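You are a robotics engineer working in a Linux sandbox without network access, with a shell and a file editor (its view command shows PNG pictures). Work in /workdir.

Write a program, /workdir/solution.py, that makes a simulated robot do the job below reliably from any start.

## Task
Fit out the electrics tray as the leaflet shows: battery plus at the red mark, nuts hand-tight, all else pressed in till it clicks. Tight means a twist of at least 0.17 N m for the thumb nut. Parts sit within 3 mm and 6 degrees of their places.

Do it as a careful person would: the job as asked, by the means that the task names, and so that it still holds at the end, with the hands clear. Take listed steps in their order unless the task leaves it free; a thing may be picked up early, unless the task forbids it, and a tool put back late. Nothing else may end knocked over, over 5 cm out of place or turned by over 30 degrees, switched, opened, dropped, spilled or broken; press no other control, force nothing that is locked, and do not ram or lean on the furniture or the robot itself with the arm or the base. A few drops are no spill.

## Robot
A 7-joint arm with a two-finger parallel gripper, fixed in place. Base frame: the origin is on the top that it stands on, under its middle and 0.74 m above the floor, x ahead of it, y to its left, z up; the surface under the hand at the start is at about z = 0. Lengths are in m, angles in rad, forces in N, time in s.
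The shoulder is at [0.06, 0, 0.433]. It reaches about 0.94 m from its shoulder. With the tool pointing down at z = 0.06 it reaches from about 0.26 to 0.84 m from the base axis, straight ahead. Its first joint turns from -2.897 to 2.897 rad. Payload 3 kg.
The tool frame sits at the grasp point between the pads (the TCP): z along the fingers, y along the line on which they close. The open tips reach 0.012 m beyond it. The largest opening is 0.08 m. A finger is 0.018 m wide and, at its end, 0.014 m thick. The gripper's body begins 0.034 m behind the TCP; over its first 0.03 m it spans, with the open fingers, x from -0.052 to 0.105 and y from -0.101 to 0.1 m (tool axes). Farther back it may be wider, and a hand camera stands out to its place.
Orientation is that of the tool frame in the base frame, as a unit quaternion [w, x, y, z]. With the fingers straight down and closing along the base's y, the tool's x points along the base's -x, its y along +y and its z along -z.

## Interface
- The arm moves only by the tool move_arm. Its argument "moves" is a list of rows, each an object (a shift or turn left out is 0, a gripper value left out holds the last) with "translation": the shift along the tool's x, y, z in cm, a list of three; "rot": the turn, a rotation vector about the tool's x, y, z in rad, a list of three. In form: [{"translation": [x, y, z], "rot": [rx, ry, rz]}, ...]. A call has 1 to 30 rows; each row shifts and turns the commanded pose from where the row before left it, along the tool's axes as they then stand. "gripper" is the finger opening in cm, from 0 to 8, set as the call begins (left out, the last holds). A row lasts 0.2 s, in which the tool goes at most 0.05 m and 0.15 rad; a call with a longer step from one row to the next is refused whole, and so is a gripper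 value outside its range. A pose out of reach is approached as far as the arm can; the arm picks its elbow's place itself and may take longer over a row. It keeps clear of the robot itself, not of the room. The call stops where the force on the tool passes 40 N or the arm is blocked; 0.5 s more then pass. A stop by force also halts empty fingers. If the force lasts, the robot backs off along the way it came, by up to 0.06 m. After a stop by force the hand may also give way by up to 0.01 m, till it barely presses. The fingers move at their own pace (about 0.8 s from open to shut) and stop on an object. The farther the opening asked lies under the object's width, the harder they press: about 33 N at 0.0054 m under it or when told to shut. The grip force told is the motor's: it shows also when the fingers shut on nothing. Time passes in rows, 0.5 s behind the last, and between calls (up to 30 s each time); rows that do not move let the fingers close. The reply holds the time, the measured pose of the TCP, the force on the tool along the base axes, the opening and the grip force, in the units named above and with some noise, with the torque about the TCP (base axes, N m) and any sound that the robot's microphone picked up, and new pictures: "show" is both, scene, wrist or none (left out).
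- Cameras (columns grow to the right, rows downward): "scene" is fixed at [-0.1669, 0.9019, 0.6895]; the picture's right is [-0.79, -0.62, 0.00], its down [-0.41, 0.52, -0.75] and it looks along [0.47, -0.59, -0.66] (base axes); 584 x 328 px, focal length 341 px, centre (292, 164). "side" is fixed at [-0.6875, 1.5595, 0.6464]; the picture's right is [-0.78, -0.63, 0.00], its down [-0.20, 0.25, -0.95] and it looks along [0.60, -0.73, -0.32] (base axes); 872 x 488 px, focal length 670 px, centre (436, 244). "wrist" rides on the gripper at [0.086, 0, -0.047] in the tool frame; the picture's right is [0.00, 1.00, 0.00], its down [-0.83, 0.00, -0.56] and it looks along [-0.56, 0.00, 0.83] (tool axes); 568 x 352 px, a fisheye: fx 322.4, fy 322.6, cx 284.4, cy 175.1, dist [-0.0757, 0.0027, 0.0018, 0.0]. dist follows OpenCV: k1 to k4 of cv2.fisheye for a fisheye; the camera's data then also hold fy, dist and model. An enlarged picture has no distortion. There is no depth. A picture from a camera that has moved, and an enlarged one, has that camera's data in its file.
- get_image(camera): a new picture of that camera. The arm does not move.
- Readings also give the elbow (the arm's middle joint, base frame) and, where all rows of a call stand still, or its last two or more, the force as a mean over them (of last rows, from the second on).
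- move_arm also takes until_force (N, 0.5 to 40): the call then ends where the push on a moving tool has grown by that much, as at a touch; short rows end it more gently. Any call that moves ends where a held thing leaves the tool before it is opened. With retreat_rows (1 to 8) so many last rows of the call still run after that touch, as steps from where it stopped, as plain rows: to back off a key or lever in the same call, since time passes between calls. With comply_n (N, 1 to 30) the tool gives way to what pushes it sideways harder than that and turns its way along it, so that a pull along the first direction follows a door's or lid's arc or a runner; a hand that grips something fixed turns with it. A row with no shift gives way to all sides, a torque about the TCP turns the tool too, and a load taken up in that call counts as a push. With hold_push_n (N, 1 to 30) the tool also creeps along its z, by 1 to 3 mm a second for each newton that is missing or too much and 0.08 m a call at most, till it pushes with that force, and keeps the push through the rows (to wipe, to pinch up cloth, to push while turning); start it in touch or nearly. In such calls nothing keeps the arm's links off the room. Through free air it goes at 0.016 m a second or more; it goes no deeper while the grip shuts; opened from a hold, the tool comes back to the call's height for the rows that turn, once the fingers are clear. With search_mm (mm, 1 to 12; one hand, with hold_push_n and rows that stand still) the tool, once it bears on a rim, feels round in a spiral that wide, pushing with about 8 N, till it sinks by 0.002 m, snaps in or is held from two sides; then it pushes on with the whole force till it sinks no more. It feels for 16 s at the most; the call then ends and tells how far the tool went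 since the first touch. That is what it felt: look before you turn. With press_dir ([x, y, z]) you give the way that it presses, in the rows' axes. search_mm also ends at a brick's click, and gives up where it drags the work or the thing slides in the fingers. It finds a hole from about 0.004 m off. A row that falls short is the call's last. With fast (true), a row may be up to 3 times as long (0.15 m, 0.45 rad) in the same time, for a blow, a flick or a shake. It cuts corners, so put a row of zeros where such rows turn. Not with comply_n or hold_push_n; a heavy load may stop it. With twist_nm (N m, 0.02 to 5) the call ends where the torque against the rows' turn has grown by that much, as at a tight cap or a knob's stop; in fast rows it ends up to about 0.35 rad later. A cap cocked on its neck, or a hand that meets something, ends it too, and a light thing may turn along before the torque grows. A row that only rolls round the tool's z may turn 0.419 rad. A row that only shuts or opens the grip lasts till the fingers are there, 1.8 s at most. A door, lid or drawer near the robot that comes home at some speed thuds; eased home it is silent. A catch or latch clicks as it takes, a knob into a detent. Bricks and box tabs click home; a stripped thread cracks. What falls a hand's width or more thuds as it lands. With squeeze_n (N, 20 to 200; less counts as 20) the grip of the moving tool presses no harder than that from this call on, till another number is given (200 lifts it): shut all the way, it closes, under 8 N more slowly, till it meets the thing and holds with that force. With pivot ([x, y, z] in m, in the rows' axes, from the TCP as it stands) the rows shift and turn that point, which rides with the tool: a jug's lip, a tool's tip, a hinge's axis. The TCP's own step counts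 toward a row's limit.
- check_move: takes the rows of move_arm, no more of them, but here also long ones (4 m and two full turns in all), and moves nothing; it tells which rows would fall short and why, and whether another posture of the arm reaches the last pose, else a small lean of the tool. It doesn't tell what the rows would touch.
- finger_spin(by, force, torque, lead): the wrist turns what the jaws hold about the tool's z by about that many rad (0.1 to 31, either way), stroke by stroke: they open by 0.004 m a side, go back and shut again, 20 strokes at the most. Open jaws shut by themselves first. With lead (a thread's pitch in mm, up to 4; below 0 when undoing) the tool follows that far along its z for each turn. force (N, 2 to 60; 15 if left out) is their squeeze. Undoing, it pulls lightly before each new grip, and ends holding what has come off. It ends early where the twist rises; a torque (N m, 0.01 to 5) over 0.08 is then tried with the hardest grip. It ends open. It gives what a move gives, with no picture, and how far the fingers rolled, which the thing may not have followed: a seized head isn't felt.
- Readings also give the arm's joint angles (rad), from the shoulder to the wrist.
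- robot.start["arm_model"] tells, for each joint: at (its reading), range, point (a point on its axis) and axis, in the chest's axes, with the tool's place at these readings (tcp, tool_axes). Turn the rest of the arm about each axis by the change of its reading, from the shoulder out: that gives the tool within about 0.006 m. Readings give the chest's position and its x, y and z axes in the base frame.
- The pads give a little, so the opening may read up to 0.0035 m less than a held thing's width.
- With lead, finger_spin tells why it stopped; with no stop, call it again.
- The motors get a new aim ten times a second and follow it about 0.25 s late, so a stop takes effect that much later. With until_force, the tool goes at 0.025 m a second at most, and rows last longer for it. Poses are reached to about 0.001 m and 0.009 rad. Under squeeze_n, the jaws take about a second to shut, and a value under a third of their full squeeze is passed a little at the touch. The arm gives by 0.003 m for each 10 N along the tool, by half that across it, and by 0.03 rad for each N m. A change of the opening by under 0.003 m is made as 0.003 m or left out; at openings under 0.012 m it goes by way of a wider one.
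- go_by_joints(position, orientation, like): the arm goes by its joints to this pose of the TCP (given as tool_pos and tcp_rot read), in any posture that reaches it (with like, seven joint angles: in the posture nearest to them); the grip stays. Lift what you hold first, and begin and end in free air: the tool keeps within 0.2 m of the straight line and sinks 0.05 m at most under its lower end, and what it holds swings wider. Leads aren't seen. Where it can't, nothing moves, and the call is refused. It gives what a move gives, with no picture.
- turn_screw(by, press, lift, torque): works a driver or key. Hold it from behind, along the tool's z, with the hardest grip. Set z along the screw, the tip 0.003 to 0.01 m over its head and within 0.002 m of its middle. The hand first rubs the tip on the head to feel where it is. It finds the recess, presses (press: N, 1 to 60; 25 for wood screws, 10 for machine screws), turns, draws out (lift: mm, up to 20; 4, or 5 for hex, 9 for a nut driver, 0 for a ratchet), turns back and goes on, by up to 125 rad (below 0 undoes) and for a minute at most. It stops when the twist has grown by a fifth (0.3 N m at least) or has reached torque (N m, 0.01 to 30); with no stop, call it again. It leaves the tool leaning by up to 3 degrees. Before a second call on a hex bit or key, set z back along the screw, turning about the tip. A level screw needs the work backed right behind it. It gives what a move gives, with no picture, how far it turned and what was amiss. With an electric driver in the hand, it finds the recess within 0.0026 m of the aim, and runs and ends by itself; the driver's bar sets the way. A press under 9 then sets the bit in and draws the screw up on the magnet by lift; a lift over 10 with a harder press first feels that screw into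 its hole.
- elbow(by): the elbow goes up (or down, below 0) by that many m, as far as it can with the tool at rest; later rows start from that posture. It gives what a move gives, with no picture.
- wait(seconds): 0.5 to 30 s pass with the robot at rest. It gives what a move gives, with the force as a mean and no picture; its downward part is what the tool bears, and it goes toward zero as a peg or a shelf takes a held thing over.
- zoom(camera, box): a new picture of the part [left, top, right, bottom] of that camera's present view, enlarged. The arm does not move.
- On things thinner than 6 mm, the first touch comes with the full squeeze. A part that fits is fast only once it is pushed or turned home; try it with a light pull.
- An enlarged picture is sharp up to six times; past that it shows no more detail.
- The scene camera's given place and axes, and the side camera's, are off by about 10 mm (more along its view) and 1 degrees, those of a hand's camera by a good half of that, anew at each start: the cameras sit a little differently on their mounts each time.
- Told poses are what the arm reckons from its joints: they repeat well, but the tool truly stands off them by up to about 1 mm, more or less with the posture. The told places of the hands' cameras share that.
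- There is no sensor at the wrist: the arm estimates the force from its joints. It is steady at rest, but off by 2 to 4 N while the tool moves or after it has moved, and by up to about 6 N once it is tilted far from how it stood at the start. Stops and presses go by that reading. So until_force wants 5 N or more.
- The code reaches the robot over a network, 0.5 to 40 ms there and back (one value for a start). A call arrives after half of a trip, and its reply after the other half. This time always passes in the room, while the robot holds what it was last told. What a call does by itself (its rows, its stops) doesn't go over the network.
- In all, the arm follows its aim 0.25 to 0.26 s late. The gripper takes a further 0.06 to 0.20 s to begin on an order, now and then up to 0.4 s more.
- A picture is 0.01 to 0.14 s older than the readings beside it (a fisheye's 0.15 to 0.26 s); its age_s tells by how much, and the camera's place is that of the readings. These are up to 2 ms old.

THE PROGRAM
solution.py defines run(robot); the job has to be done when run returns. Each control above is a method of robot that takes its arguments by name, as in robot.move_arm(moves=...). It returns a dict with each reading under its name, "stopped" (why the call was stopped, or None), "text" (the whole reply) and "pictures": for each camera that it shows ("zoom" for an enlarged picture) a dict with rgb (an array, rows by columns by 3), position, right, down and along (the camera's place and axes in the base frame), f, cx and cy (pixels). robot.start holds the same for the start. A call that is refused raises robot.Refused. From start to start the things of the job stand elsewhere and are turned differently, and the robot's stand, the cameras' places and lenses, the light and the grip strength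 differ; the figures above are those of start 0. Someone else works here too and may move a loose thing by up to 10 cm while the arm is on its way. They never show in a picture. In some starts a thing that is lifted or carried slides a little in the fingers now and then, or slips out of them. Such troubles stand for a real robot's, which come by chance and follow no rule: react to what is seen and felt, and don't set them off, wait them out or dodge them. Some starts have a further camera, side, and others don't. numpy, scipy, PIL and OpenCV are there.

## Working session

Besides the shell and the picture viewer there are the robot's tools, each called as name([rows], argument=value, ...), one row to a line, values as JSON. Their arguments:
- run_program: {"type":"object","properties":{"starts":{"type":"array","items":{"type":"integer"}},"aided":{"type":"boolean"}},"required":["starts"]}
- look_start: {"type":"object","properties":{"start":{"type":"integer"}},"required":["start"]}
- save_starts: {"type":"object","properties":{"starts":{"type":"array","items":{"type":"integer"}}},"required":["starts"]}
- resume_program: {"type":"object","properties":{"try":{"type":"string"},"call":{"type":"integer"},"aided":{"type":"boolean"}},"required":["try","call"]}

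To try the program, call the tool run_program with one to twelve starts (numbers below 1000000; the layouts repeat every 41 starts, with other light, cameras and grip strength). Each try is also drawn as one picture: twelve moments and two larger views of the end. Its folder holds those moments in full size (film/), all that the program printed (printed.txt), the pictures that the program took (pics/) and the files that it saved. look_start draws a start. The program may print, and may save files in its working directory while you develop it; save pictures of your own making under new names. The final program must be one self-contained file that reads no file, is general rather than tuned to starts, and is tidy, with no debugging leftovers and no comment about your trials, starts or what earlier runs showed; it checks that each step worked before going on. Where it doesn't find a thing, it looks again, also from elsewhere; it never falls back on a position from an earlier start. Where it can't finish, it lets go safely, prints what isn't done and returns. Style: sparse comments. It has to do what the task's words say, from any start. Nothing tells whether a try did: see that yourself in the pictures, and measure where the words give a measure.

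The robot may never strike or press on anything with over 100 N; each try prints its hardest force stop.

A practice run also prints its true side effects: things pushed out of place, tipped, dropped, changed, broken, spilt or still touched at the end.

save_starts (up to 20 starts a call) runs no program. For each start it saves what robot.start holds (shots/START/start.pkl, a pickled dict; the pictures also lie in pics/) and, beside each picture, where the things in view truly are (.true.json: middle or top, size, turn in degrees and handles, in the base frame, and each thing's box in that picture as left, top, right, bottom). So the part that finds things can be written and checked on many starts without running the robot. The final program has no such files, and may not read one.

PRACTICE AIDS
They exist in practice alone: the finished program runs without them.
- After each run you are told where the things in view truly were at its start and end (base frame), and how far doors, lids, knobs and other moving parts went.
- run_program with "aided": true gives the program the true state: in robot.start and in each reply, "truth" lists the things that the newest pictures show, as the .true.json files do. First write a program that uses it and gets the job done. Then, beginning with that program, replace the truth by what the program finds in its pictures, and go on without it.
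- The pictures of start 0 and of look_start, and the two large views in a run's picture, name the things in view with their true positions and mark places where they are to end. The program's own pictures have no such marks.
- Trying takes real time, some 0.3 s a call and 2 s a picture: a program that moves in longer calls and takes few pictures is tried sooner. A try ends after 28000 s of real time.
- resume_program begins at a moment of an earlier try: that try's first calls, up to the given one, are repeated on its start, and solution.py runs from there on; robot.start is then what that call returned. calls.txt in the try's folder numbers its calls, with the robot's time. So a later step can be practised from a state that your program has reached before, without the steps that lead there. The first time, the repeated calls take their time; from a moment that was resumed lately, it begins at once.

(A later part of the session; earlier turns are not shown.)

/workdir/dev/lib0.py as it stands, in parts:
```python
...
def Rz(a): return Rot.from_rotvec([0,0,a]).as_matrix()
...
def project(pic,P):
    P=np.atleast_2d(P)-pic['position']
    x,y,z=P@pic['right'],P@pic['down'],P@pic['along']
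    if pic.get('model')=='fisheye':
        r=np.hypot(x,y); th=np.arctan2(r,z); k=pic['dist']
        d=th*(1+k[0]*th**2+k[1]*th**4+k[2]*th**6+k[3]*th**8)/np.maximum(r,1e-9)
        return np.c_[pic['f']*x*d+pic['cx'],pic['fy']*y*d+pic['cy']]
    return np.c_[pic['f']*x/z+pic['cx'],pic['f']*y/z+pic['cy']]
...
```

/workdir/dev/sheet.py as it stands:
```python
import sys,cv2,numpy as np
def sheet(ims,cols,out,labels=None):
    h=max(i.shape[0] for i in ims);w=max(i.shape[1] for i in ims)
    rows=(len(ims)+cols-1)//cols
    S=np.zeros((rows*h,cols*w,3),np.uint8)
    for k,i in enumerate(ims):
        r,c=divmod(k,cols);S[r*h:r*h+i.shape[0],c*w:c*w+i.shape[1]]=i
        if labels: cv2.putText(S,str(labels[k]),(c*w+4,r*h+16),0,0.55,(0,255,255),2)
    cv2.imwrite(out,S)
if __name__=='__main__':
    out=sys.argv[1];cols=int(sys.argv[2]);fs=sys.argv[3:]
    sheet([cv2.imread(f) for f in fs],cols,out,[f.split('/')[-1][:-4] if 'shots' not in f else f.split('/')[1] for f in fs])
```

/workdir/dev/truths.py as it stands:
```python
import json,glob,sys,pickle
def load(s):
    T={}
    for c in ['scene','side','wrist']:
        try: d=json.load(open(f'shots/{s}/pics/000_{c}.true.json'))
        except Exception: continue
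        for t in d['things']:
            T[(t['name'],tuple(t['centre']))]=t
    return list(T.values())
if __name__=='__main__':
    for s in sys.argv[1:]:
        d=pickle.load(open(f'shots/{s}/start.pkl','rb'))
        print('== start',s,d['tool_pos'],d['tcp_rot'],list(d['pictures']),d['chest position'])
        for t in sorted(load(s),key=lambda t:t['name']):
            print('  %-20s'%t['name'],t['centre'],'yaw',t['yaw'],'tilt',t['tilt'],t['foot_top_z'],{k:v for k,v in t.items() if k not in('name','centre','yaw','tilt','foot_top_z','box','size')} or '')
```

```bash
cd /workdir; head -24 runs/011_start3/printed.txt | cut -c1-170; ls runs/011_start3/pics | grep png | tr '\n' ' '
```

```text
go [0.3552 0.4    0.2426] [0.3553, 0.4007, 0.2433] None [0.761, 0.367, 0.038, 2.077, 0.435, 1.182, 0.529]
    [0.3553, 0.4001, 0.2429] [-0.296, -0.001, 0.955, -0.002]
go [0.2452 0.4    0.2581] [0.2452, 0.3999, 0.2584] None [0.972, 0.019, 0.136, 2.546, 0.223, 0.651, 0.929]
    [0.2452, 0.4, 0.2582] [-0.077, 0.001, 0.997, 0.003]
go [0.2908 0.3507 0.2611] [0.2909, 0.3505, 0.2609] None [0.887, 0.01, 0.113, 2.52, -0.059, 0.808, -0.154]
    [0.2909, 0.3505, 0.2609] [-0.082, -0.562, 0.821, -0.058]
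go [0.3452 0.3606 0.2611] [0.345, 0.3603, 0.2608] None [0.826, 0.058, 0.115, 2.491, -0.328, 0.667, -1.1]
    [0.3449, 0.3603, 0.2608] [0.042, 0.909, -0.406, 0.091]
go [0.3376 0.4073 0.2652] [0.3373, 0.4069, 0.2646] None [0.796, 0.072, 0.162, 2.534, -0.613, 0.365, -1.89]
    [0.3375, 0.4068, 0.2648] [-0.019, 0.98, 0.128, 0.149]
go [0.3175 0.4193 0.2659] [0.318, 0.4192, 0.2654] None [1.0, 0.342, 0.045, 2.016, -0.087, 1.281, -0.099]
    [0.3178, 0.4193, 0.2654] [-0.205, -0.546, 0.8, -0.138]
go [0.2732 0.4379 0.2611] [0.2733, 0.4375, 0.2608] None [1.087, 0.093, 0.005, 2.471, 0.377, 0.545, 1.574]
    [0.2734, 0.4376, 0.261] [-0.093, 0.387, 0.916, 0.039]
go [0.2901 0.1505 0.2652] [0.2911, 0.1498, 0.2644] None [0.534, -0.48, -0.089, 3.033, 0.382, 0.717, 0.949]
    [0.2911, 0.1501, 0.2645] [-0.138, 0.384, 0.911, 0.058]
go [0.3552 0.13   0.2626] [0.3555, 0.1294, 0.2622] None [0.555, -0.026, -0.237, 2.564, 0.19, 1.189, 0.194]
    [0.356, 0.1296, 0.262] [-0.297, -0.001, 0.955, 0.001]
go [0.3063 0.0773 0.2611] [0.3066, 0.0772, 0.2603] None [1.066, -0.721, -0.866, 3.032, -0.908, 0.972, -0.469]
    [0.3066, 0.077, 0.2602] [-0.073, -0.679, 0.728, -0.068]
go [0.3028 0.1278 0.2611] [0.3062, 0.0859, 0.2601] None [1.215, -0.852, -1.016, 3.033, -1.08, 1.073, -0.595]
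    [0.3063, 0.0859, 0.2601] [0.064, 0.769, -0.631, 0.076]
go [0.3115 0.6607 0.2659] [0.6232, 0.1592, 0.2664] stopped in row 9: the force on the tool passed its limit at 40 N (the readings are from after the stop); the commanded 
    [0.6226, 0.1585, 0.2662] [-0.187, -0.383, 0.903, -0.047]
000_scene.png 000_side.png 000_wrist.png 003_wrist.png 004_zoom.png 005_zoom.png 009_wrist.png 010_zoom.png 011_zoom.png 014_wrist.png 015_zoom.png 016_zoom.png 020_wrist.png 021_zoom.png 022_zoom.png 026_wrist.png 027_zoom.png 028_zoom.png 032_wrist.png 033_zoom.png 034_zoom.png 038_wrist.png 039_zoom.png 040_zoom.png 043_wrist.png 044_zoom.png 045_zoom.png 049_wrist.png 050_zoom.png 051_zoom.png 052_zoom.png 056_wrist.png 057_zoom.png 058_zoom.png 061_wrist.png 062_zoom.png 063_zoom.png 064_zoom.png 068_wrist.png 069_zoom.png 073_wrist.png 074_zoom.png 075_zoom.png 079_wrist.png 080_zoom.png 
```

View /workdir/runs/011_start3/film.png

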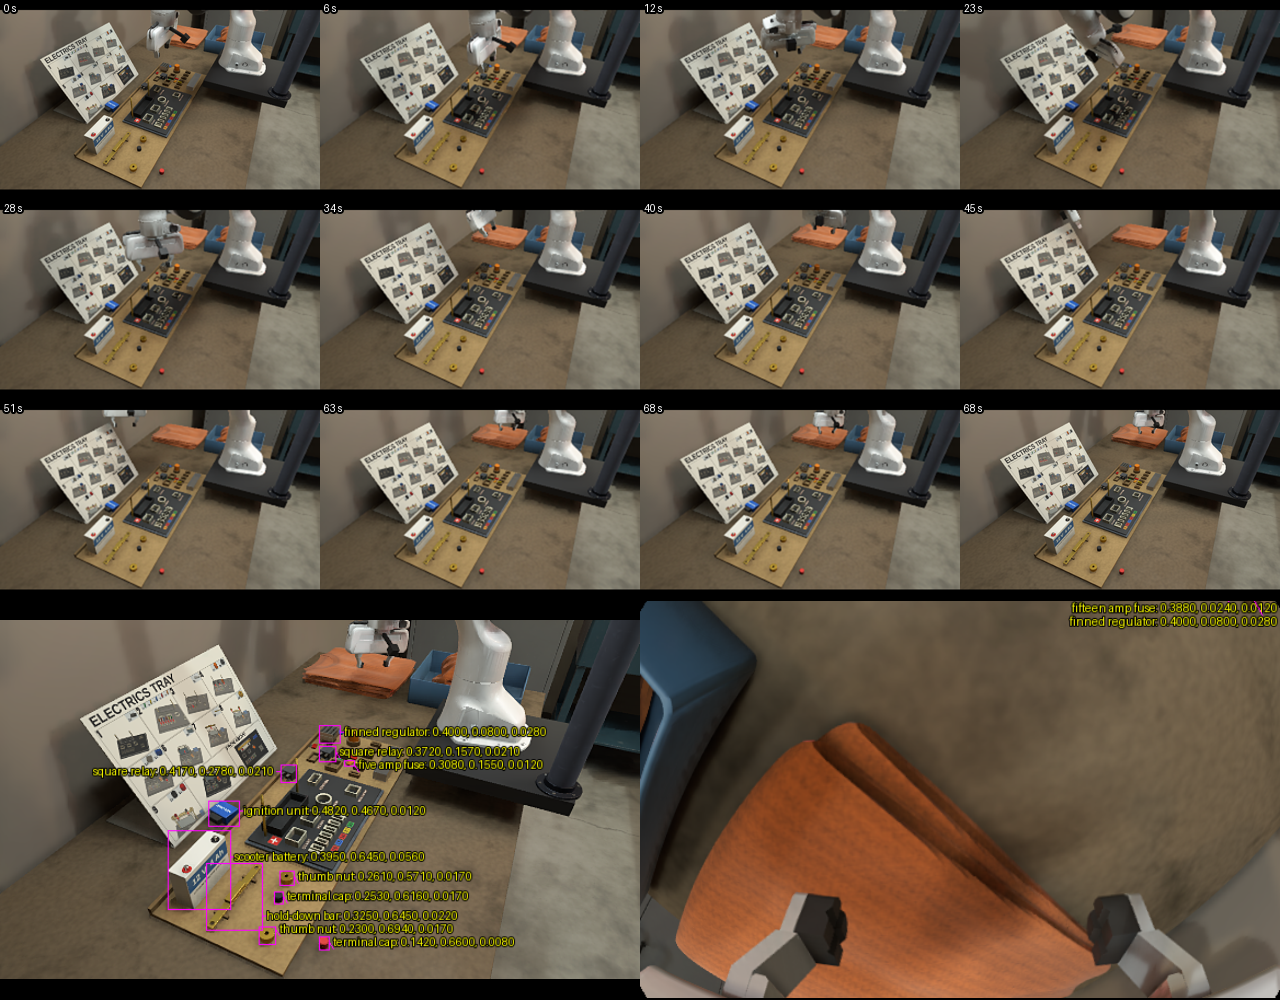

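```bash
cd /workdir; cat > dev/util.py <<'E'
import sys,json,glob,cv2,numpy as np
sys.path.insert(0,'/workdir/dev')
from lib0 import *
from sheet import sheet
def loadpic(f):
    f=f[:-4] if f.endswith('.png') else f
    d=json.load(open(f+'.json'))
    p={k:(np.array(v) if isinstance(v,list) else v) for k,v in d.items()}
    p['rgb']=cv2.imread(f+'.png')[:,:,::-1].copy()
    return p
def ortho(pic,org,yaw,x0,x1,y0,y1,z,res):
    xs=np.arange(x0,x1,res); ys=np.arange(y1,y0,-res)
    X,Y=np.meshgrid(xs,ys)
    P=np.c_[X.ravel(),Y.ravel(),np.full(X.size,z)]@Rz(yaw).T+[org[0],org[1],0]
    uv=project(pic,P).astype(np.float32).reshape(*X.shape,2)
    return cv2.remap(pic['rgb'],uv[...,0]-0.5,uv[...,1]-0.5,cv2.INTER_CUBIC)[:,:,::-1].copy()
def grid(im,x0,x1,y0,y1,res,step=0.01):
    for x in np.arange(np.ceil(x0/step)*step,x1,step):
        for y in np.arange(np.ceil(y0/step)*step,y1,step):
            cv2.circle(im,(int(round((x-x0)/res)),int(round((y1-y)/res))),1,(0,255,0) if round(x*1000)%50 and round(y*1000)%50 else (0,0,255),-1)
    return im
E
cat > dev/t1.py <<'E'
from util import *
P='runs/011_start3/pics/'
a=[ortho(loadpic(P+f),(0.32,0.4),-np.pi/2,-0.17,0.17,-0.13,0.13,0.015,0.0002) for f in('004_zoom','005_zoom')]
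im=a[0].copy(); im[:,850:]=a[1][:,850:]
cv2.imwrite('viz/a.png',grid(im,-0.17,0.17,-0.13,0.13,0.0002))
E
python3 dev/t1.py
```

```text
(no output)
```

View /workdir/viz/a.png

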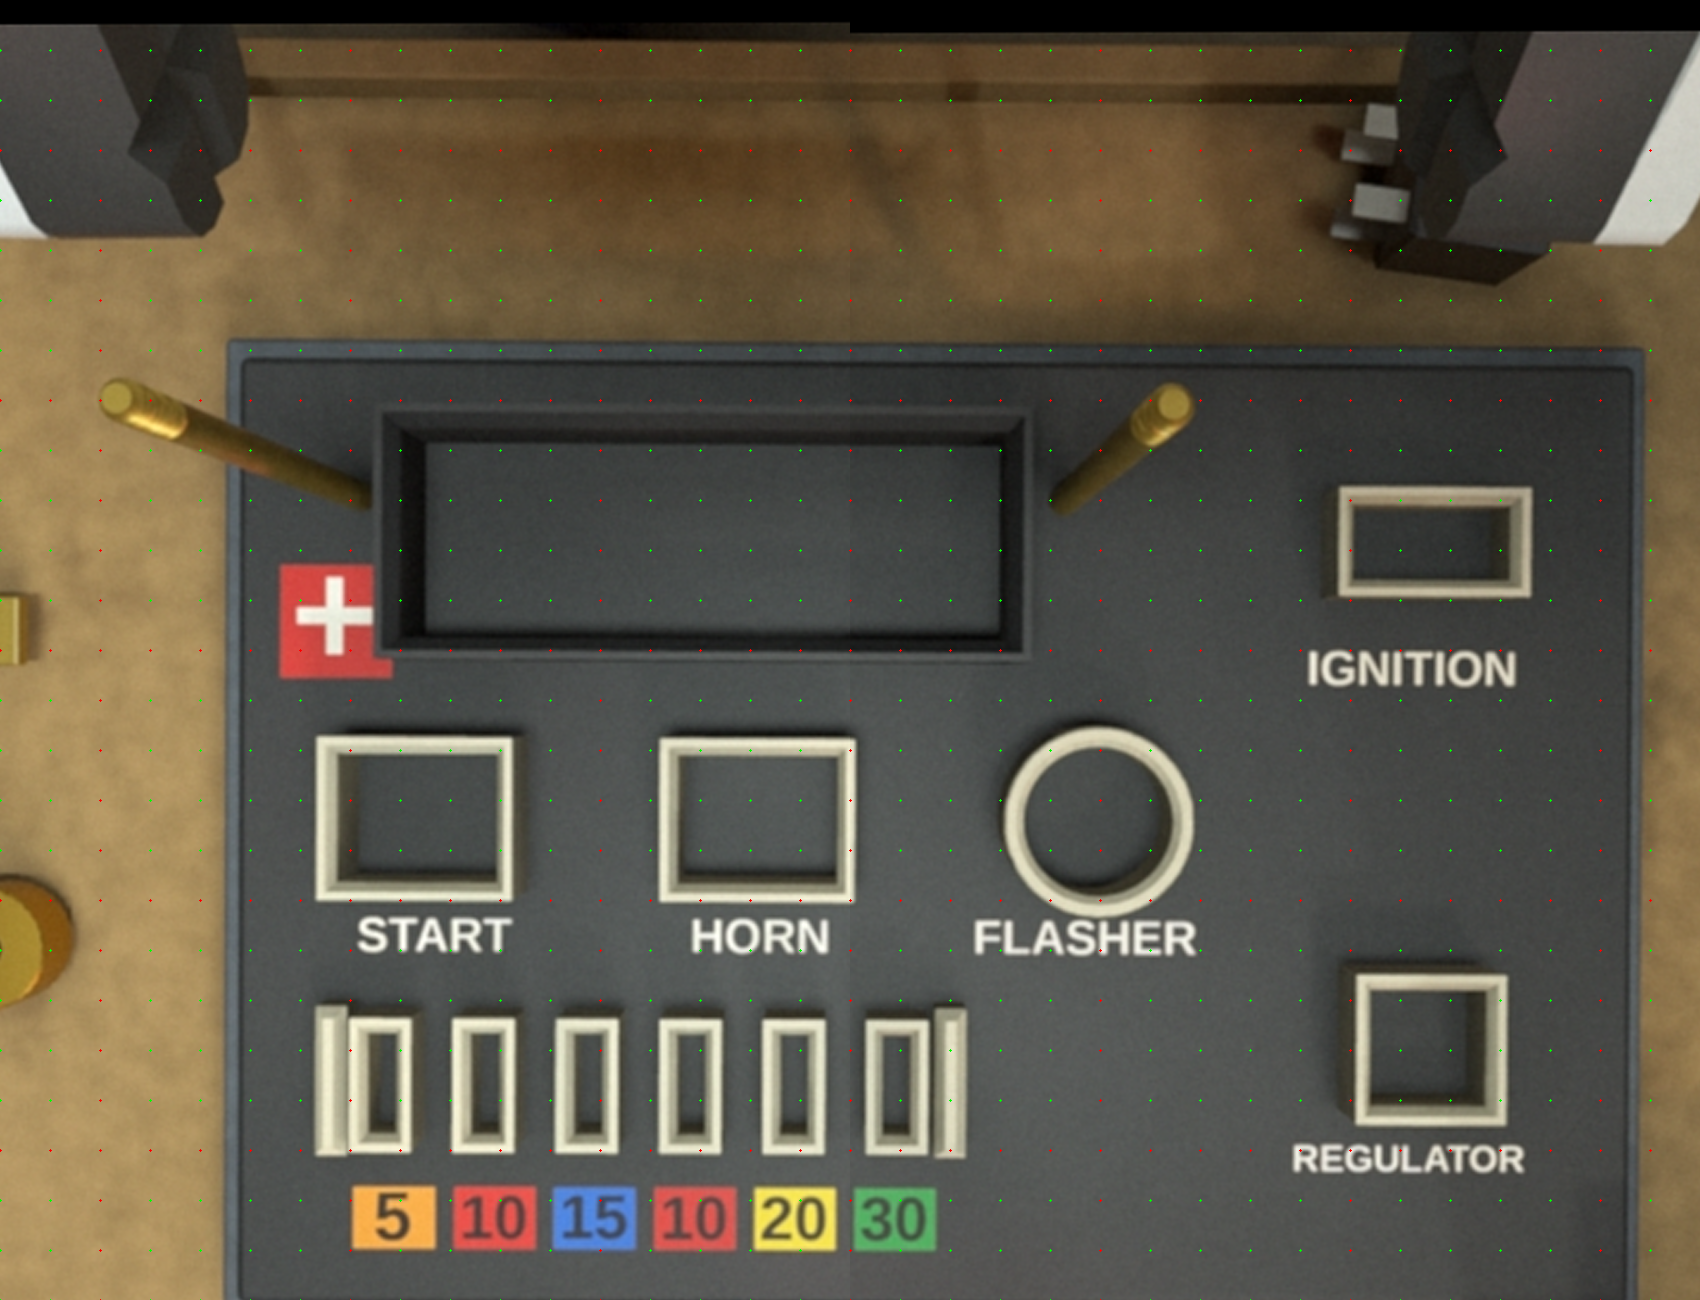

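```bash
cd /workdir; cat > dev/ba.py <<'E'
from util import *
from scipy.optimize import least_squares
from scipy.sparse import lil_matrix
import pickle
P='runs/011_start3/pics/'
groups=[['004','005'],['010','011'],['015','016'],['021','022'],['027','028'],['033','034'],['039','040'],['044','045'],['050','051','052'],['057','058']]
pics=[];gid=[]
for g,fs in enumerate(groups):
    for f in fs: pics.append(loadpic(P+f+'_zoom')); gid.append(g)
org=(0.32,0.4);yaw=-np.pi/2;B=(-0.25,0.42,-0.16,0.16);res=0.0004;Z=0.014
sift=cv2.SIFT_create(contrastThreshold=0.012)
F=[]
for p in pics:
    im=ortho(p,org,yaw,*B,Z,res); g=cv2.cvtColor(im,cv2.COLOR_BGR2GRAY)
    m=cv2.erode((g>0).astype(np.uint8),np.ones((15,15)))
    k,d=sift.detectAndCompute(g,m)
    xy=np.array([q.pt for q in k])-0.25
    W=np.c_[B[0]+xy[:,0]*res,B[3]-xy[:,1]*res,np.full(len(xy),Z)]@Rz(yaw).T+[*org,0]
    F.append((xy,d,project(p,W),np.array([q.size for q in k])))
par={}
def find(a):
    while par.setdefault(a,a)!=a: a=par[a]
    return a
for i in range(len(pics)):
    for j in range(i):
        if gid[i]==gid[j]: continue
        mask=(np.linalg.norm(F[i][0][:,None]-F[j][0][None],axis=2)<50).astype(np.uint8)
        for m in cv2.BFMatcher().knnMatch(F[i][1],F[j][1],k=2,mask=mask):
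            if len(m)==2 and m[0].distance<0.55*m[1].distance and m[0].distance<170 and F[i][3][m[0].queryIdx]<12: par[find((i,m[0].queryIdx))]=find((j,m[0].trainIdx))
tr={}
for a in par: tr.setdefault(find(a),[]).append(a)
tr=[t for t in tr.values() if len({gid[i] for i,_ in t})>=3 and len({i for i,_ in t})==len(t)]
print(len(tr),'tracks')
obs=np.array([(n,i,*F[i][2][k]) for n,t in enumerate(tr) for i,k in t])
def cams(x):
    out=[]
    for p,g in zip(pics,gid):
        R=np.c_[p['right'],p['down'],p['along']]; R=Rot.from_matrix(R).as_matrix()
        e=x[7+6*g:13+6*g]
        out.append((p['position']+R@x[:3]+e[:3],Rot.from_rotvec(e[3:]).as_matrix()@R@Rot.from_rotvec(x[3:6]).as_matrix(),p['f']*(1+x[6]),p['cx'],p['cy']))
    return out
def tri(C):
    X=np.zeros((len(tr),3));A=np.zeros((len(tr),3,3));b=np.zeros((len(tr),3))
    pos=np.array([c[0] for c in C])[I];R=np.array([c[1] for c in C])[I];k=np.array([c[2:] for c in C])[I]
    d=np.einsum('nij,nj->ni',R,np.c_[(obs[:,2:4]-k[:,1:])/k[:,:1],np.ones(len(obs))]);d/=np.linalg.norm(d,axis=1)[:,None]
    M=np.eye(3)-d[:,:,None]*d[:,None,:]
    np.add.at(A,N,M);np.add.at(b,N,np.einsum('nij,nj->ni',M,pos))
    X=np.linalg.solve(A+1e-9*np.eye(3),b[...,None])[...,0]
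    q=np.einsum('nji,nj->ni',R,X[N]-pos)
    return X,q[:,:2]/q[:,2:]*k[:,:1]+k[:,1:]-obs[:,2:4]
N=obs[:,0].astype(int);I=obs[:,1].astype(int)
def f(x,w):
    r=tri(cams(x))[1]*w[:,None]
    pr=(x[7:].reshape(-1,6)/[3e-4,3e-4,3e-4,1e-3,1e-3,1e-3]).ravel()
    return np.r_[r.ravel(),pr*1.5,x[6]/FS]
FS=1e-2
x=np.zeros(7+6*len(groups));w=np.ones(len(obs))
for it in range(6):
    x=least_squares(f,x,args=(w,),x_scale=1e-3,max_nfev=8).x
    X,r=tri(cams(x));e=np.linalg.norm(r,axis=1);mx=np.zeros(len(tr));np.maximum.at(mx,N,e)
    w=1/np.sqrt(1+(mx[N]/max(0.7,4/2**it))**4)
    print(np.round(x[:7]*1000,2),np.median(e),(mx<1).sum())
print(np.round(x[7:].reshape(-1,6)*1000,2))
g=mx<1
print(np.histogram(X[g,2]*1000,np.arange(0,40,1)))
pickle.dump(x,open('dev/ba3.pkl','wb'))
for p,c in zip(pics,cams(x)):
    p['position']=c[0];p['right'],p['down'],p['along']=c[1].T;p['f']=c[2]
pickle.dump(pics,open('dev/pics3.pkl','wb'))
for lo,hi in ((0.005,0.012),(0.014,0.021)):
    s=g&(X[:,2]>lo)&(X[:,2]<hi); print(s.sum(),np.linalg.lstsq(np.c_[X[s,:2]-org,np.ones(s.sum())],X[s,2],rcond=None)[0])
E
time python3 dev/ba.py
```

```text
574 tracks
[ -1.72   2.53 -13.34   4.49  -5.65  -3.91   7.02] 0.42674455083544843 346
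[-1.86  2.59 -9.98  5.81 -6.07 -3.92  1.29] 0.09546517331445684 489
[-1.87  2.61 -9.93  5.86 -6.02 -3.93  1.27] 0.09495017644848128 489
[-1.92  2.62 -9.86  5.91 -5.89 -3.99  1.06] 0.09390367356429873 489
[-1.95  2.61 -9.82  5.86 -5.79 -4.01  0.95] 0.0927048122951562 488
[-1.96  2.6  -9.81  5.86 -5.78 -4.01  0.93] 0.09255064094298342 487
[[-0.09 -0.13 -0.12 -0.52  0.2   0.05]
 [-0.09  0.03  0.15  0.2   0.15 -0.14]
 [ 0.01  0.01  0.05  0.05 -0.05  0.26]
 [ 0.07 -0.01  0.1   0.05 -0.07 -0.03]
 [ 0.    0.02 -0.08  0.22 -0.18 -0.12]
 [-0.01  0.01 -0.02  0.06 -0.02  0.12]
 [ 0.12  0.07 -0.17  0.42 -0.21  0.21]
 [ 0.02  0.    0.01  0.02 -0.07 -0.03]
 [ 0.04 -0.07 -0.   -0.23 -0.14 -0.01]
 [-0.07  0.07  0.08  0.46  0.29  0.  ]]
(array([  0,   0,   0,   0,   0,   0,   1,   4,  18,   2,   2,   0,   3,
         1,   2,   1,   1,   0,   0,   0,   0,   1,   7,   1, 237, 167,
         1,   0,   0,   1,   0,   4,   2,   8,   5,   3,   8,   1,   0]), array([ 0,  1,  2,  3,  4,  5,  6,  7,  8,  9, 10, 11, 12, 13, 14, 15, 16,
       17, 18, 19, 20, 21, 22, 23, 24, 25, 26, 27, 28, 29, 30, 31, 32, 33,
       34, 35, 36, 37, 38, 39]))
27 [-0.00115979 -0.00139663  0.00865969]
4 [-0.01702821  0.00079007  0.01527846]
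real	0m20.356s
user	0m25.676s
sys	0m0.880s
```

```bash
cd /workdir; cat > dev/meas.py <<'E'
from util import *
import pickle
from scipy.optimize import least_squares
from scipy.ndimage import map_coordinates, gaussian_filter1d
pics=pickle.load(open('dev/pics3.pkl','rb'))
ORG=np.array([0.32,0.4,0]);RB=Rz(-np.pi/2)
def rect(x,n=12):
    cx,cy,w,h,z=x;s=np.linspace(-.35,.35,n);o=np.ones(n)
    P=np.r_[np.c_[s*w,o*h/2],np.c_[s*w,-o*h/2],np.c_[o*w/2,s*h],np.c_[-o*w/2,s*h]]+[cx,cy]
    Nn=np.repeat([[0,1,0],[0,-1,0],[1,0,0],[-1,0,0]],n,0)
    return np.c_[P,np.full(len(P),z)],Nn
def circ(x,n=48):
    cx,cy,d,z=x;a=np.arange(n)*2*np.pi/n;Nn=np.c_[np.cos(a),np.sin(a),0*a]
    return Nn*d/2+[cx,cy,z],Nn
def fit(fn,x,pics=pics,side='far',Ls=(8,5,3,2),sign=-1,ch=None):
    x=np.array(x,float)/1000
    for L in Ls:
        P,Nn=fn(x);W=P@RB.T+ORG;Nw=Nn@RB.T;T=np.cross(Nw,[0,0,1]);O=[]
        for p in pics:
            uv=project(p,W);t=project(p,W+T*1e-3)-uv;n=np.c_[t[:,1],-t[:,0]];n/=np.linalg.norm(n,axis=1)[:,None]
            n*=np.sign(((project(p,W+Nw*1e-3)-uv)*n).sum(1))[:,None]
            fac=((p['position']-W)*Nw).sum(1)
            ok=(uv>12).all(1)&(uv<556).all(1)&{'far':fac<0,'near':fac>0,'all':fac>-9}[side]
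            if not ok.any(): continue
            s=np.arange(-L-2,L+2.01,.25);S=uv[ok,None]+n[ok,None]*s[:,None]-0.5
            g=p['rgb'].astype(float).mean(2) if ch is None else ch(p['rgb'].astype(float))
            pr=gaussian_filter1d(map_coordinates(g,[S[...,1],S[...,0]],order=1),3,axis=1,order=1)[:,8:-8]
            pr=pr*sign if sign else abs(pr)
            k=pr.argmax(1);good=(pr.max(1)>0.4)&(k>0)&(k<pr.shape[1]-1)
            O.append((p,np.where(ok)[0][good],(uv[ok]+n[ok]*s[8:-8][k][:,None])[good],n[ok][good]))
        f=lambda x:np.concatenate([((project(p,fn(x)[0][i]@RB.T+ORG)-u)*n).sum(1) for p,i,u,n in O if len(i)])
        r=least_squares(f,x,loss='cauchy',f_scale=L/6,x_scale=1e-3);x=r.x
    print(np.round(x*1000,2),len(r.fun),np.round(np.median(abs(r.fun)),2));return x*1000
if __name__=='__main__':
    a=[ortho(pics[f],(0.32,0.4),-np.pi/2,-0.15,0.17,-0.13,0.08,0.025,0.0002) for f in(0,1)]
    im=a[0].copy(); im[:,800:]=a[1][:,800:]
    cv2.imwrite('viz/a.png',grid(im,-0.15,0.17,-0.13,0.08,0.0002))
E
python3 dev/meas.py
```

```text
(no output)
```

View /workdir/viz/a.png

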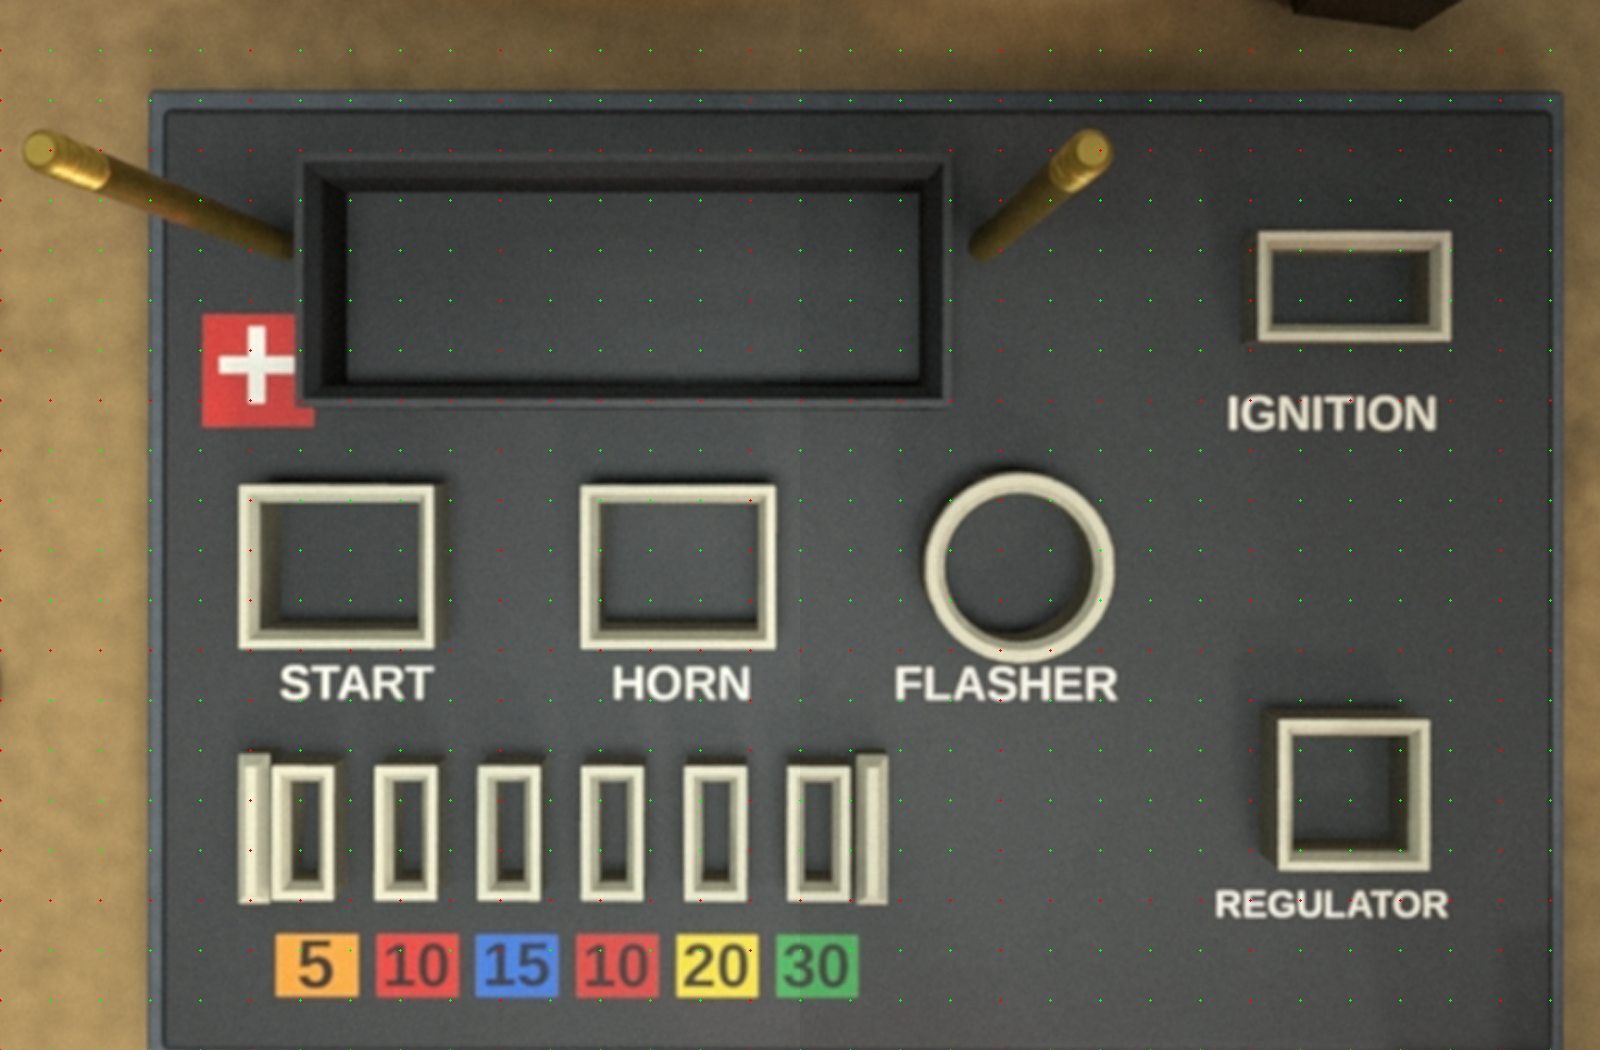

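```bash
cd /workdir; cat > dev/t2.py <<'E'
import meas
from meas import *
meas.ORG[:]=[0.285,0.38,0]
def ini(px0,px1,py0,py1,z):
    x0,x1=-150+px0*.2,-150+px1*.2;y0,y1=80-py1*.2,80-py0*.2
    k=(340-z)/(340-25)
    return [(x0+x1)/2*k-20,((y0+y1)/2+6)*k-6+35,(x1-x0)*k,(y1-y0)*k,z]
for n,b in dict(start=(238,435,485,650,42),horn=(581,776,485,650,42),ign=(1258,1452,231,342,37),reg=(1278,1430,718,871,37),f1=(272,335,765,901,37),f2=(374,438,765,901,37),f4=(581,644,765,901,37),f6=(788,851,765,901,37)).items():
    print(n,end=' ');fit(rect,ini(*b))
i=ini(924,1115,471,663,42);print('flasher',end=' ');fit(circ,[i[0],i[1],i[2],i[4]])
print('plus',end=' ');fit(rect,ini(203,314,314,427,25),side='all',ch=lambda r:r[...,0]-r[...,1])
for b in ((276,359),(376,459),(776,859)): print('label',end=' ');fit(rect,ini(*b,934,997,25),side='all',ch=lambda r:r.max(2))
print('tray',end=' ');fit(rect,[0,0,280,190,21],side='far',ch=lambda r:r[...,2]-r[...,0])
print('well',end=' ');fit(rect,ini(297,950,156,407,47),sign=0)
print('wellfloor',end=' ');fit(rect,ini(347,920,192,385,25),sign=0)
print('railL',end=' ');fit(rect,ini(238,270,753,904,33))
print('railR',end=' ');fit(rect,ini(856,888,753,904,33))
# stud tips
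for px,py in ((40,149),(1092,152)):
    i=ini(px-17,px+17,py-17,py+17,131);print('stud',end=' ');fit(circ,[i[0],i[1],4.4,131],side='far',sign=0,Ls=(6,4,3,2))
E
python3 dev/t2.py
```

```text
start [-98.63   2.97  37.15  31.17  40.47] 208 0.01
horn [-33.65   2.9   37.18  31.17  40.57] 401 0.0
ign [96.44 56.75 37.12 21.09 36.81] 204 0.0
reg [ 96.29 -41.25  29.16  29.11  36.84] 231 0.01
f1 [-106.63  -49.06   12.04   26.27   34.8 ] 180 0.01
f2 [-86.67 -49.05  12.1   26.07  35.12] 168 0.0
f4 [-46.67 -49.1   12.12  26.08  35.21] 242 0.0
f6 [ -6.72 -49.15  12.13  26.13  35.21] 326 0.01
flasher [31.4   2.73 36.03 40.37] 258 0.01
plus [-118.49   40.97   22.3    22.55   24.76] 258 0.0
label [-106.71  -78.04   16.6    12.64   24.69] 336 0.0
label [-86.61 -78.07  16.52  12.69  24.76] 336 0.0
label [ -6.61 -78.17  16.41  12.59  24.89] 472 0.0
tray [  1.51  -1.24 289.63 199.69  17.68] 312 0.23
well [-43.35  57.07 118.15  43.1   49.06] 283 0.24
wellfloor [-42.91  57.66 115.75  37.93  24.45] 237 0.22
railL [-7.232700e+02 -2.911469e+04 -1.194210e+03 -5.809475e+04  1.648000e+01] 4 0.0
railR [  4.55 -49.93   4.74  27.61  31.94] 272 0.07
stud [-113.74   66.1     4.29  130.19] 151 0.29
stud [ 26.26  65.79   4.29 130.69] 230 0.23
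```

```bash
cd /workdir; python3 - <<'E'
import sys; sys.path.insert(0,'dev')
from truths import load
for s in range(41):
    for t in load(s):
        if 'electrics' in t['name']: print(s,t,[b['centre'] for b in load(s) if 'batt' in b['name']])
E
cat > dev/t3.py <<'E'
from meas import *
org=(0.2839,0.3787)
B=(0.13,0.39,-0.12,0.17)
a=[ortho(pics[f],org,-np.pi/2,*B,0.009,0.0003) for f in(16,19)]
sheet([grid(i,*B,0.0003) for i in a],2,'viz/a.png')
print([np.round((pics[f]['position']-[*org,0])@RB,4) for f in (16,19)])
E
python3 dev/t3.py
```

```text
14 {'name': 'electrics tray', 'centre': [0.285, 0.28, 0.07], 'size': [0.29, 0.2, 0.122], 'yaw': -90.0, 'tilt': 0, 'foot_top_z': [0.009, 0.131], 'box': [76, 41, 358, 263]} [[0.395, 0.545, 0.056]]
14 {'name': 'electrics board', 'centre': [0.31, 0.28, 0.012], 'size': [0.72, 0.27, 0.023], 'yaw': -90.0, 'tilt': 0, 'foot_top_z': [0.0, 0.023], 'box': [-15, 58, 525, 228]} [[0.395, 0.545, 0.056]]
30 {'name': 'electrics tray', 'centre': [0.4, -0.004, 0.07], 'size': [0.29, 0.2, 0.122], 'yaw': -135.0, 'tilt': 0, 'foot_top_z': [0.009, 0.131], 'box': [-2, -119, 249, 173]} [[0.665, 0.106, 0.056]]
[array([0.252 , 0.0298, 0.3595]), array([0.3784, 0.0181, 0.3339])]
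```

View /workdir/viz/a.png

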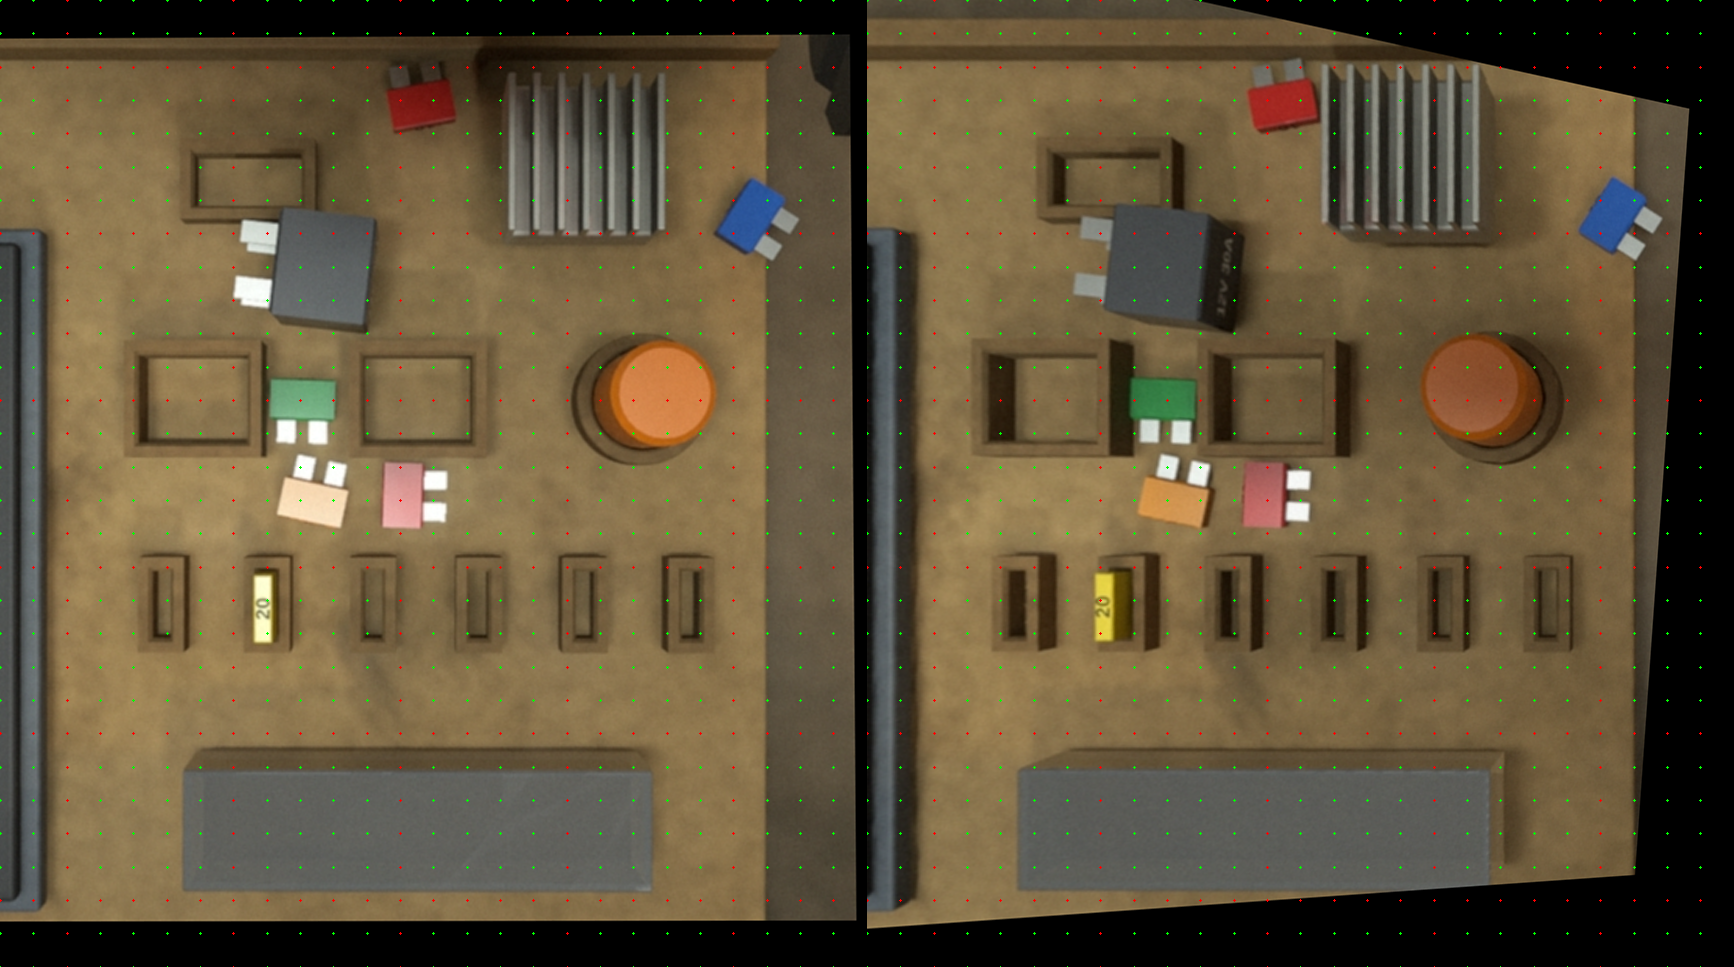

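```bash
cd /workdir; cat > dev/t4.py <<'E'
from meas import *
import pickle
ims=[]
def wire(im,pic,pts,sc=1,col=(0,255,0)):
    pts=np.array(pts,float)
    for a,b in zip(pts,np.roll(pts,-1,0)):
        uv=project(pic,a+(b-a)*np.linspace(0,1,20)[:,None])*sc-0.5
        cv2.polylines(im,[(uv*16).astype(np.int32)],False,col,1,cv2.LINE_AA,4)
for i in (15,17,18,20):
    p=pics[i];im=p['rgb'][:,:,::-1].copy();im=(255*(im/255)**0.6).astype(np.uint8)
    for z in (0.1,0.07): wire(im,p,[[0.16,0.2,z],[0.16,-0.2,z],[0.0,-0.2,z],[0.0,0.2,z]])
    ims.append(im)
for s in (0,2,5,17,36,27):
    d=pickle.load(open(f'shots/{s}/start.pkl','rb'));p=d['pictures']['scene'];im=p['rgb'][:,:,::-1].copy();im=(255*(im/255)**0.6).astype(np.uint8)
    for z in (0.1,0.07): wire(im,p,[[0.16,0.2,z],[0.16,-0.2,z],[-0.2,-0.2,z],[-0.2,0.2,z]])
    ims.append(im)
sheet(ims[1:4],3,'viz/a.png');sheet(ims[4:],3,'viz/b.png')
a,b=cv2.imread('viz/a.png'),cv2.imread('viz/b.png')
cv2.imwrite('viz/a.png',np.vstack([cv2.copyMakeBorder(a,0,0,0,b.shape[1]-a.shape[1],0),b]))
E
python3 dev/t4.py
```

```text
(no output)
```

View /workdir/viz/a.png

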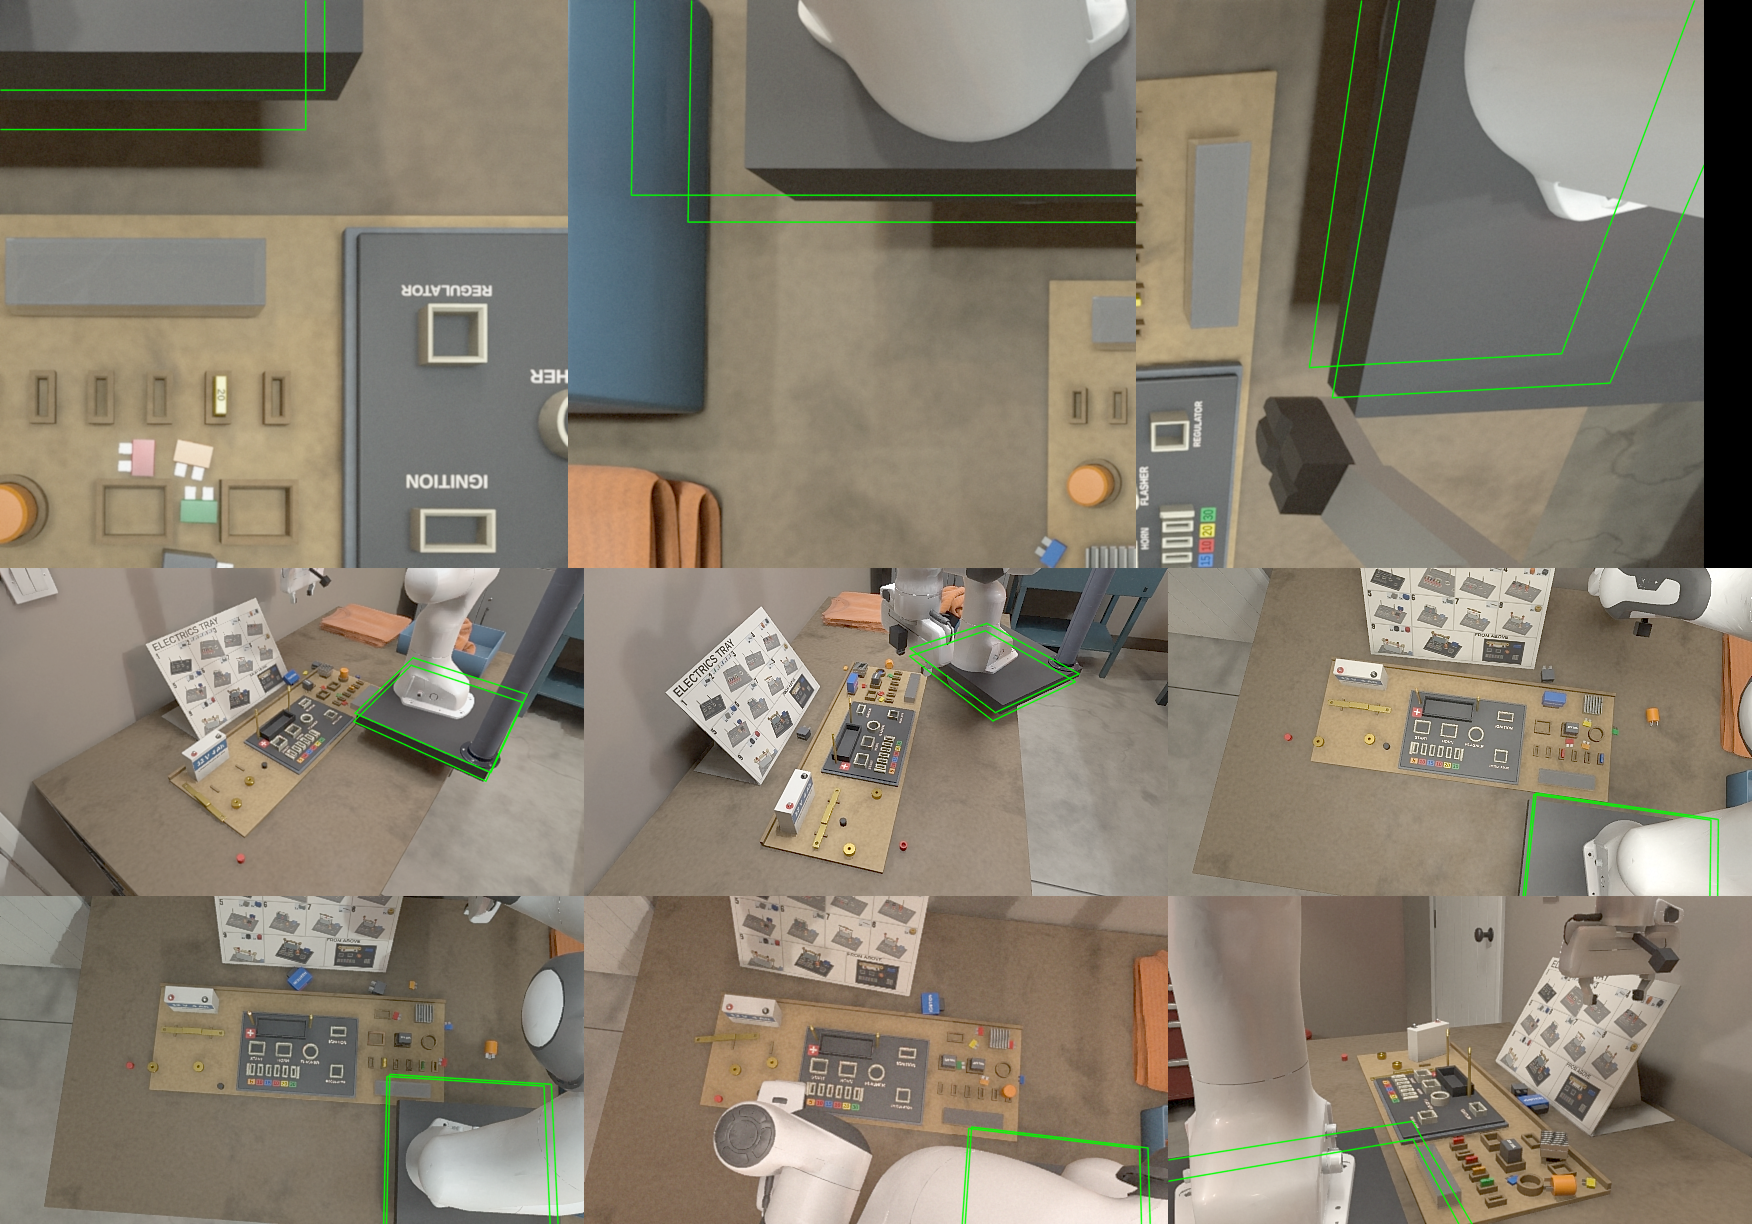

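```bash
cd /workdir; cat >> dev/util.py <<'E'
def ray(pic,uv):
    uv=np.atleast_2d(uv).astype(float);x=(uv[:,0]-pic['cx'])/pic['f'];y=(uv[:,1]-pic['cy'])/pic.get('fy',pic['f'])
    if pic.get('model')=='fisheye':
        r=np.hypot(x,y);th=r.copy();k=pic['dist']
        for _ in range(10): th=r/(1+k[0]*th**2+k[1]*th**4+k[2]*th**6+k[3]*th**8)
        s=np.tan(th)/np.maximum(r,1e-9);x,y=x*s,y*s
    d=x[:,None]*pic['right']+y[:,None]*pic['down']+pic['along']
    return d/np.linalg.norm(d,axis=1)[:,None]
def onz(pic,uv,z):
    d=ray(pic,uv);return pic['position']+d*((z-pic['position'][2])/d[:,2])[:,None]
def triang(obs):
    A=np.zeros((3,3));b=np.zeros(3)
    for p,uv in obs:
        d=ray(p,uv)[0];M=np.eye(3)-np.outer(d,d);A+=M;b+=M@p['position']
    return np.linalg.solve(A,b)
E
cat > dev/t5.py <<'E'
from meas import *
print(triang([(pics[17],(363,52)),(pics[20],(1358-1136,415))]),triang([(pics[17],(338,100)),(pics[20],(1329-1136,382))]))
print(onz(pics[18],(178,168),0.1),onz(pics[18],(227,200),0.07))
# leaflet from run 006
from util import *
x=pickle.load(open('dev/ba3.pkl','rb'))
def fix(p):
    R=Rot.from_matrix(np.c_[p['right'],p['down'],p['along']]).as_matrix()
    p['position']=p['position']+R@x[:3];p['right'],p['down'],p['along']=(R@Rot.from_rotvec(x[3:6]).as_matrix()).T;return p
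a=fix(loadpic('runs/006_start3/pics/001_wrist'));b=fix(loadpic('runs/011_start3/pics/009_wrist'));c=fix(loadpic('runs/011_start3/pics/014_wrist'));d=fix(loadpic('runs/011_start3/pics/038_wrist'))
e=loadpic('runs/010_start3/pics/004_zoom')
sheet([cv2.resize(p['rgb'][:,:,::-1],None,fx=1.5,fy=1.5) for p in (a,c,d)]+[e['rgb'][:,:,::-1]],2,'viz/a.png')
pickle.dump((a,c,d,e),open('dev/tmp.pkl','wb'))
E
python3 dev/t5.py
```

```text
[0.14168299 0.21645008 0.09699329] [0.14367175 0.21574232 0.06569605]
[[ 0.1438485  -0.13233193  0.1       ]] [[ 0.14537707 -0.12964576  0.07      ]]
```

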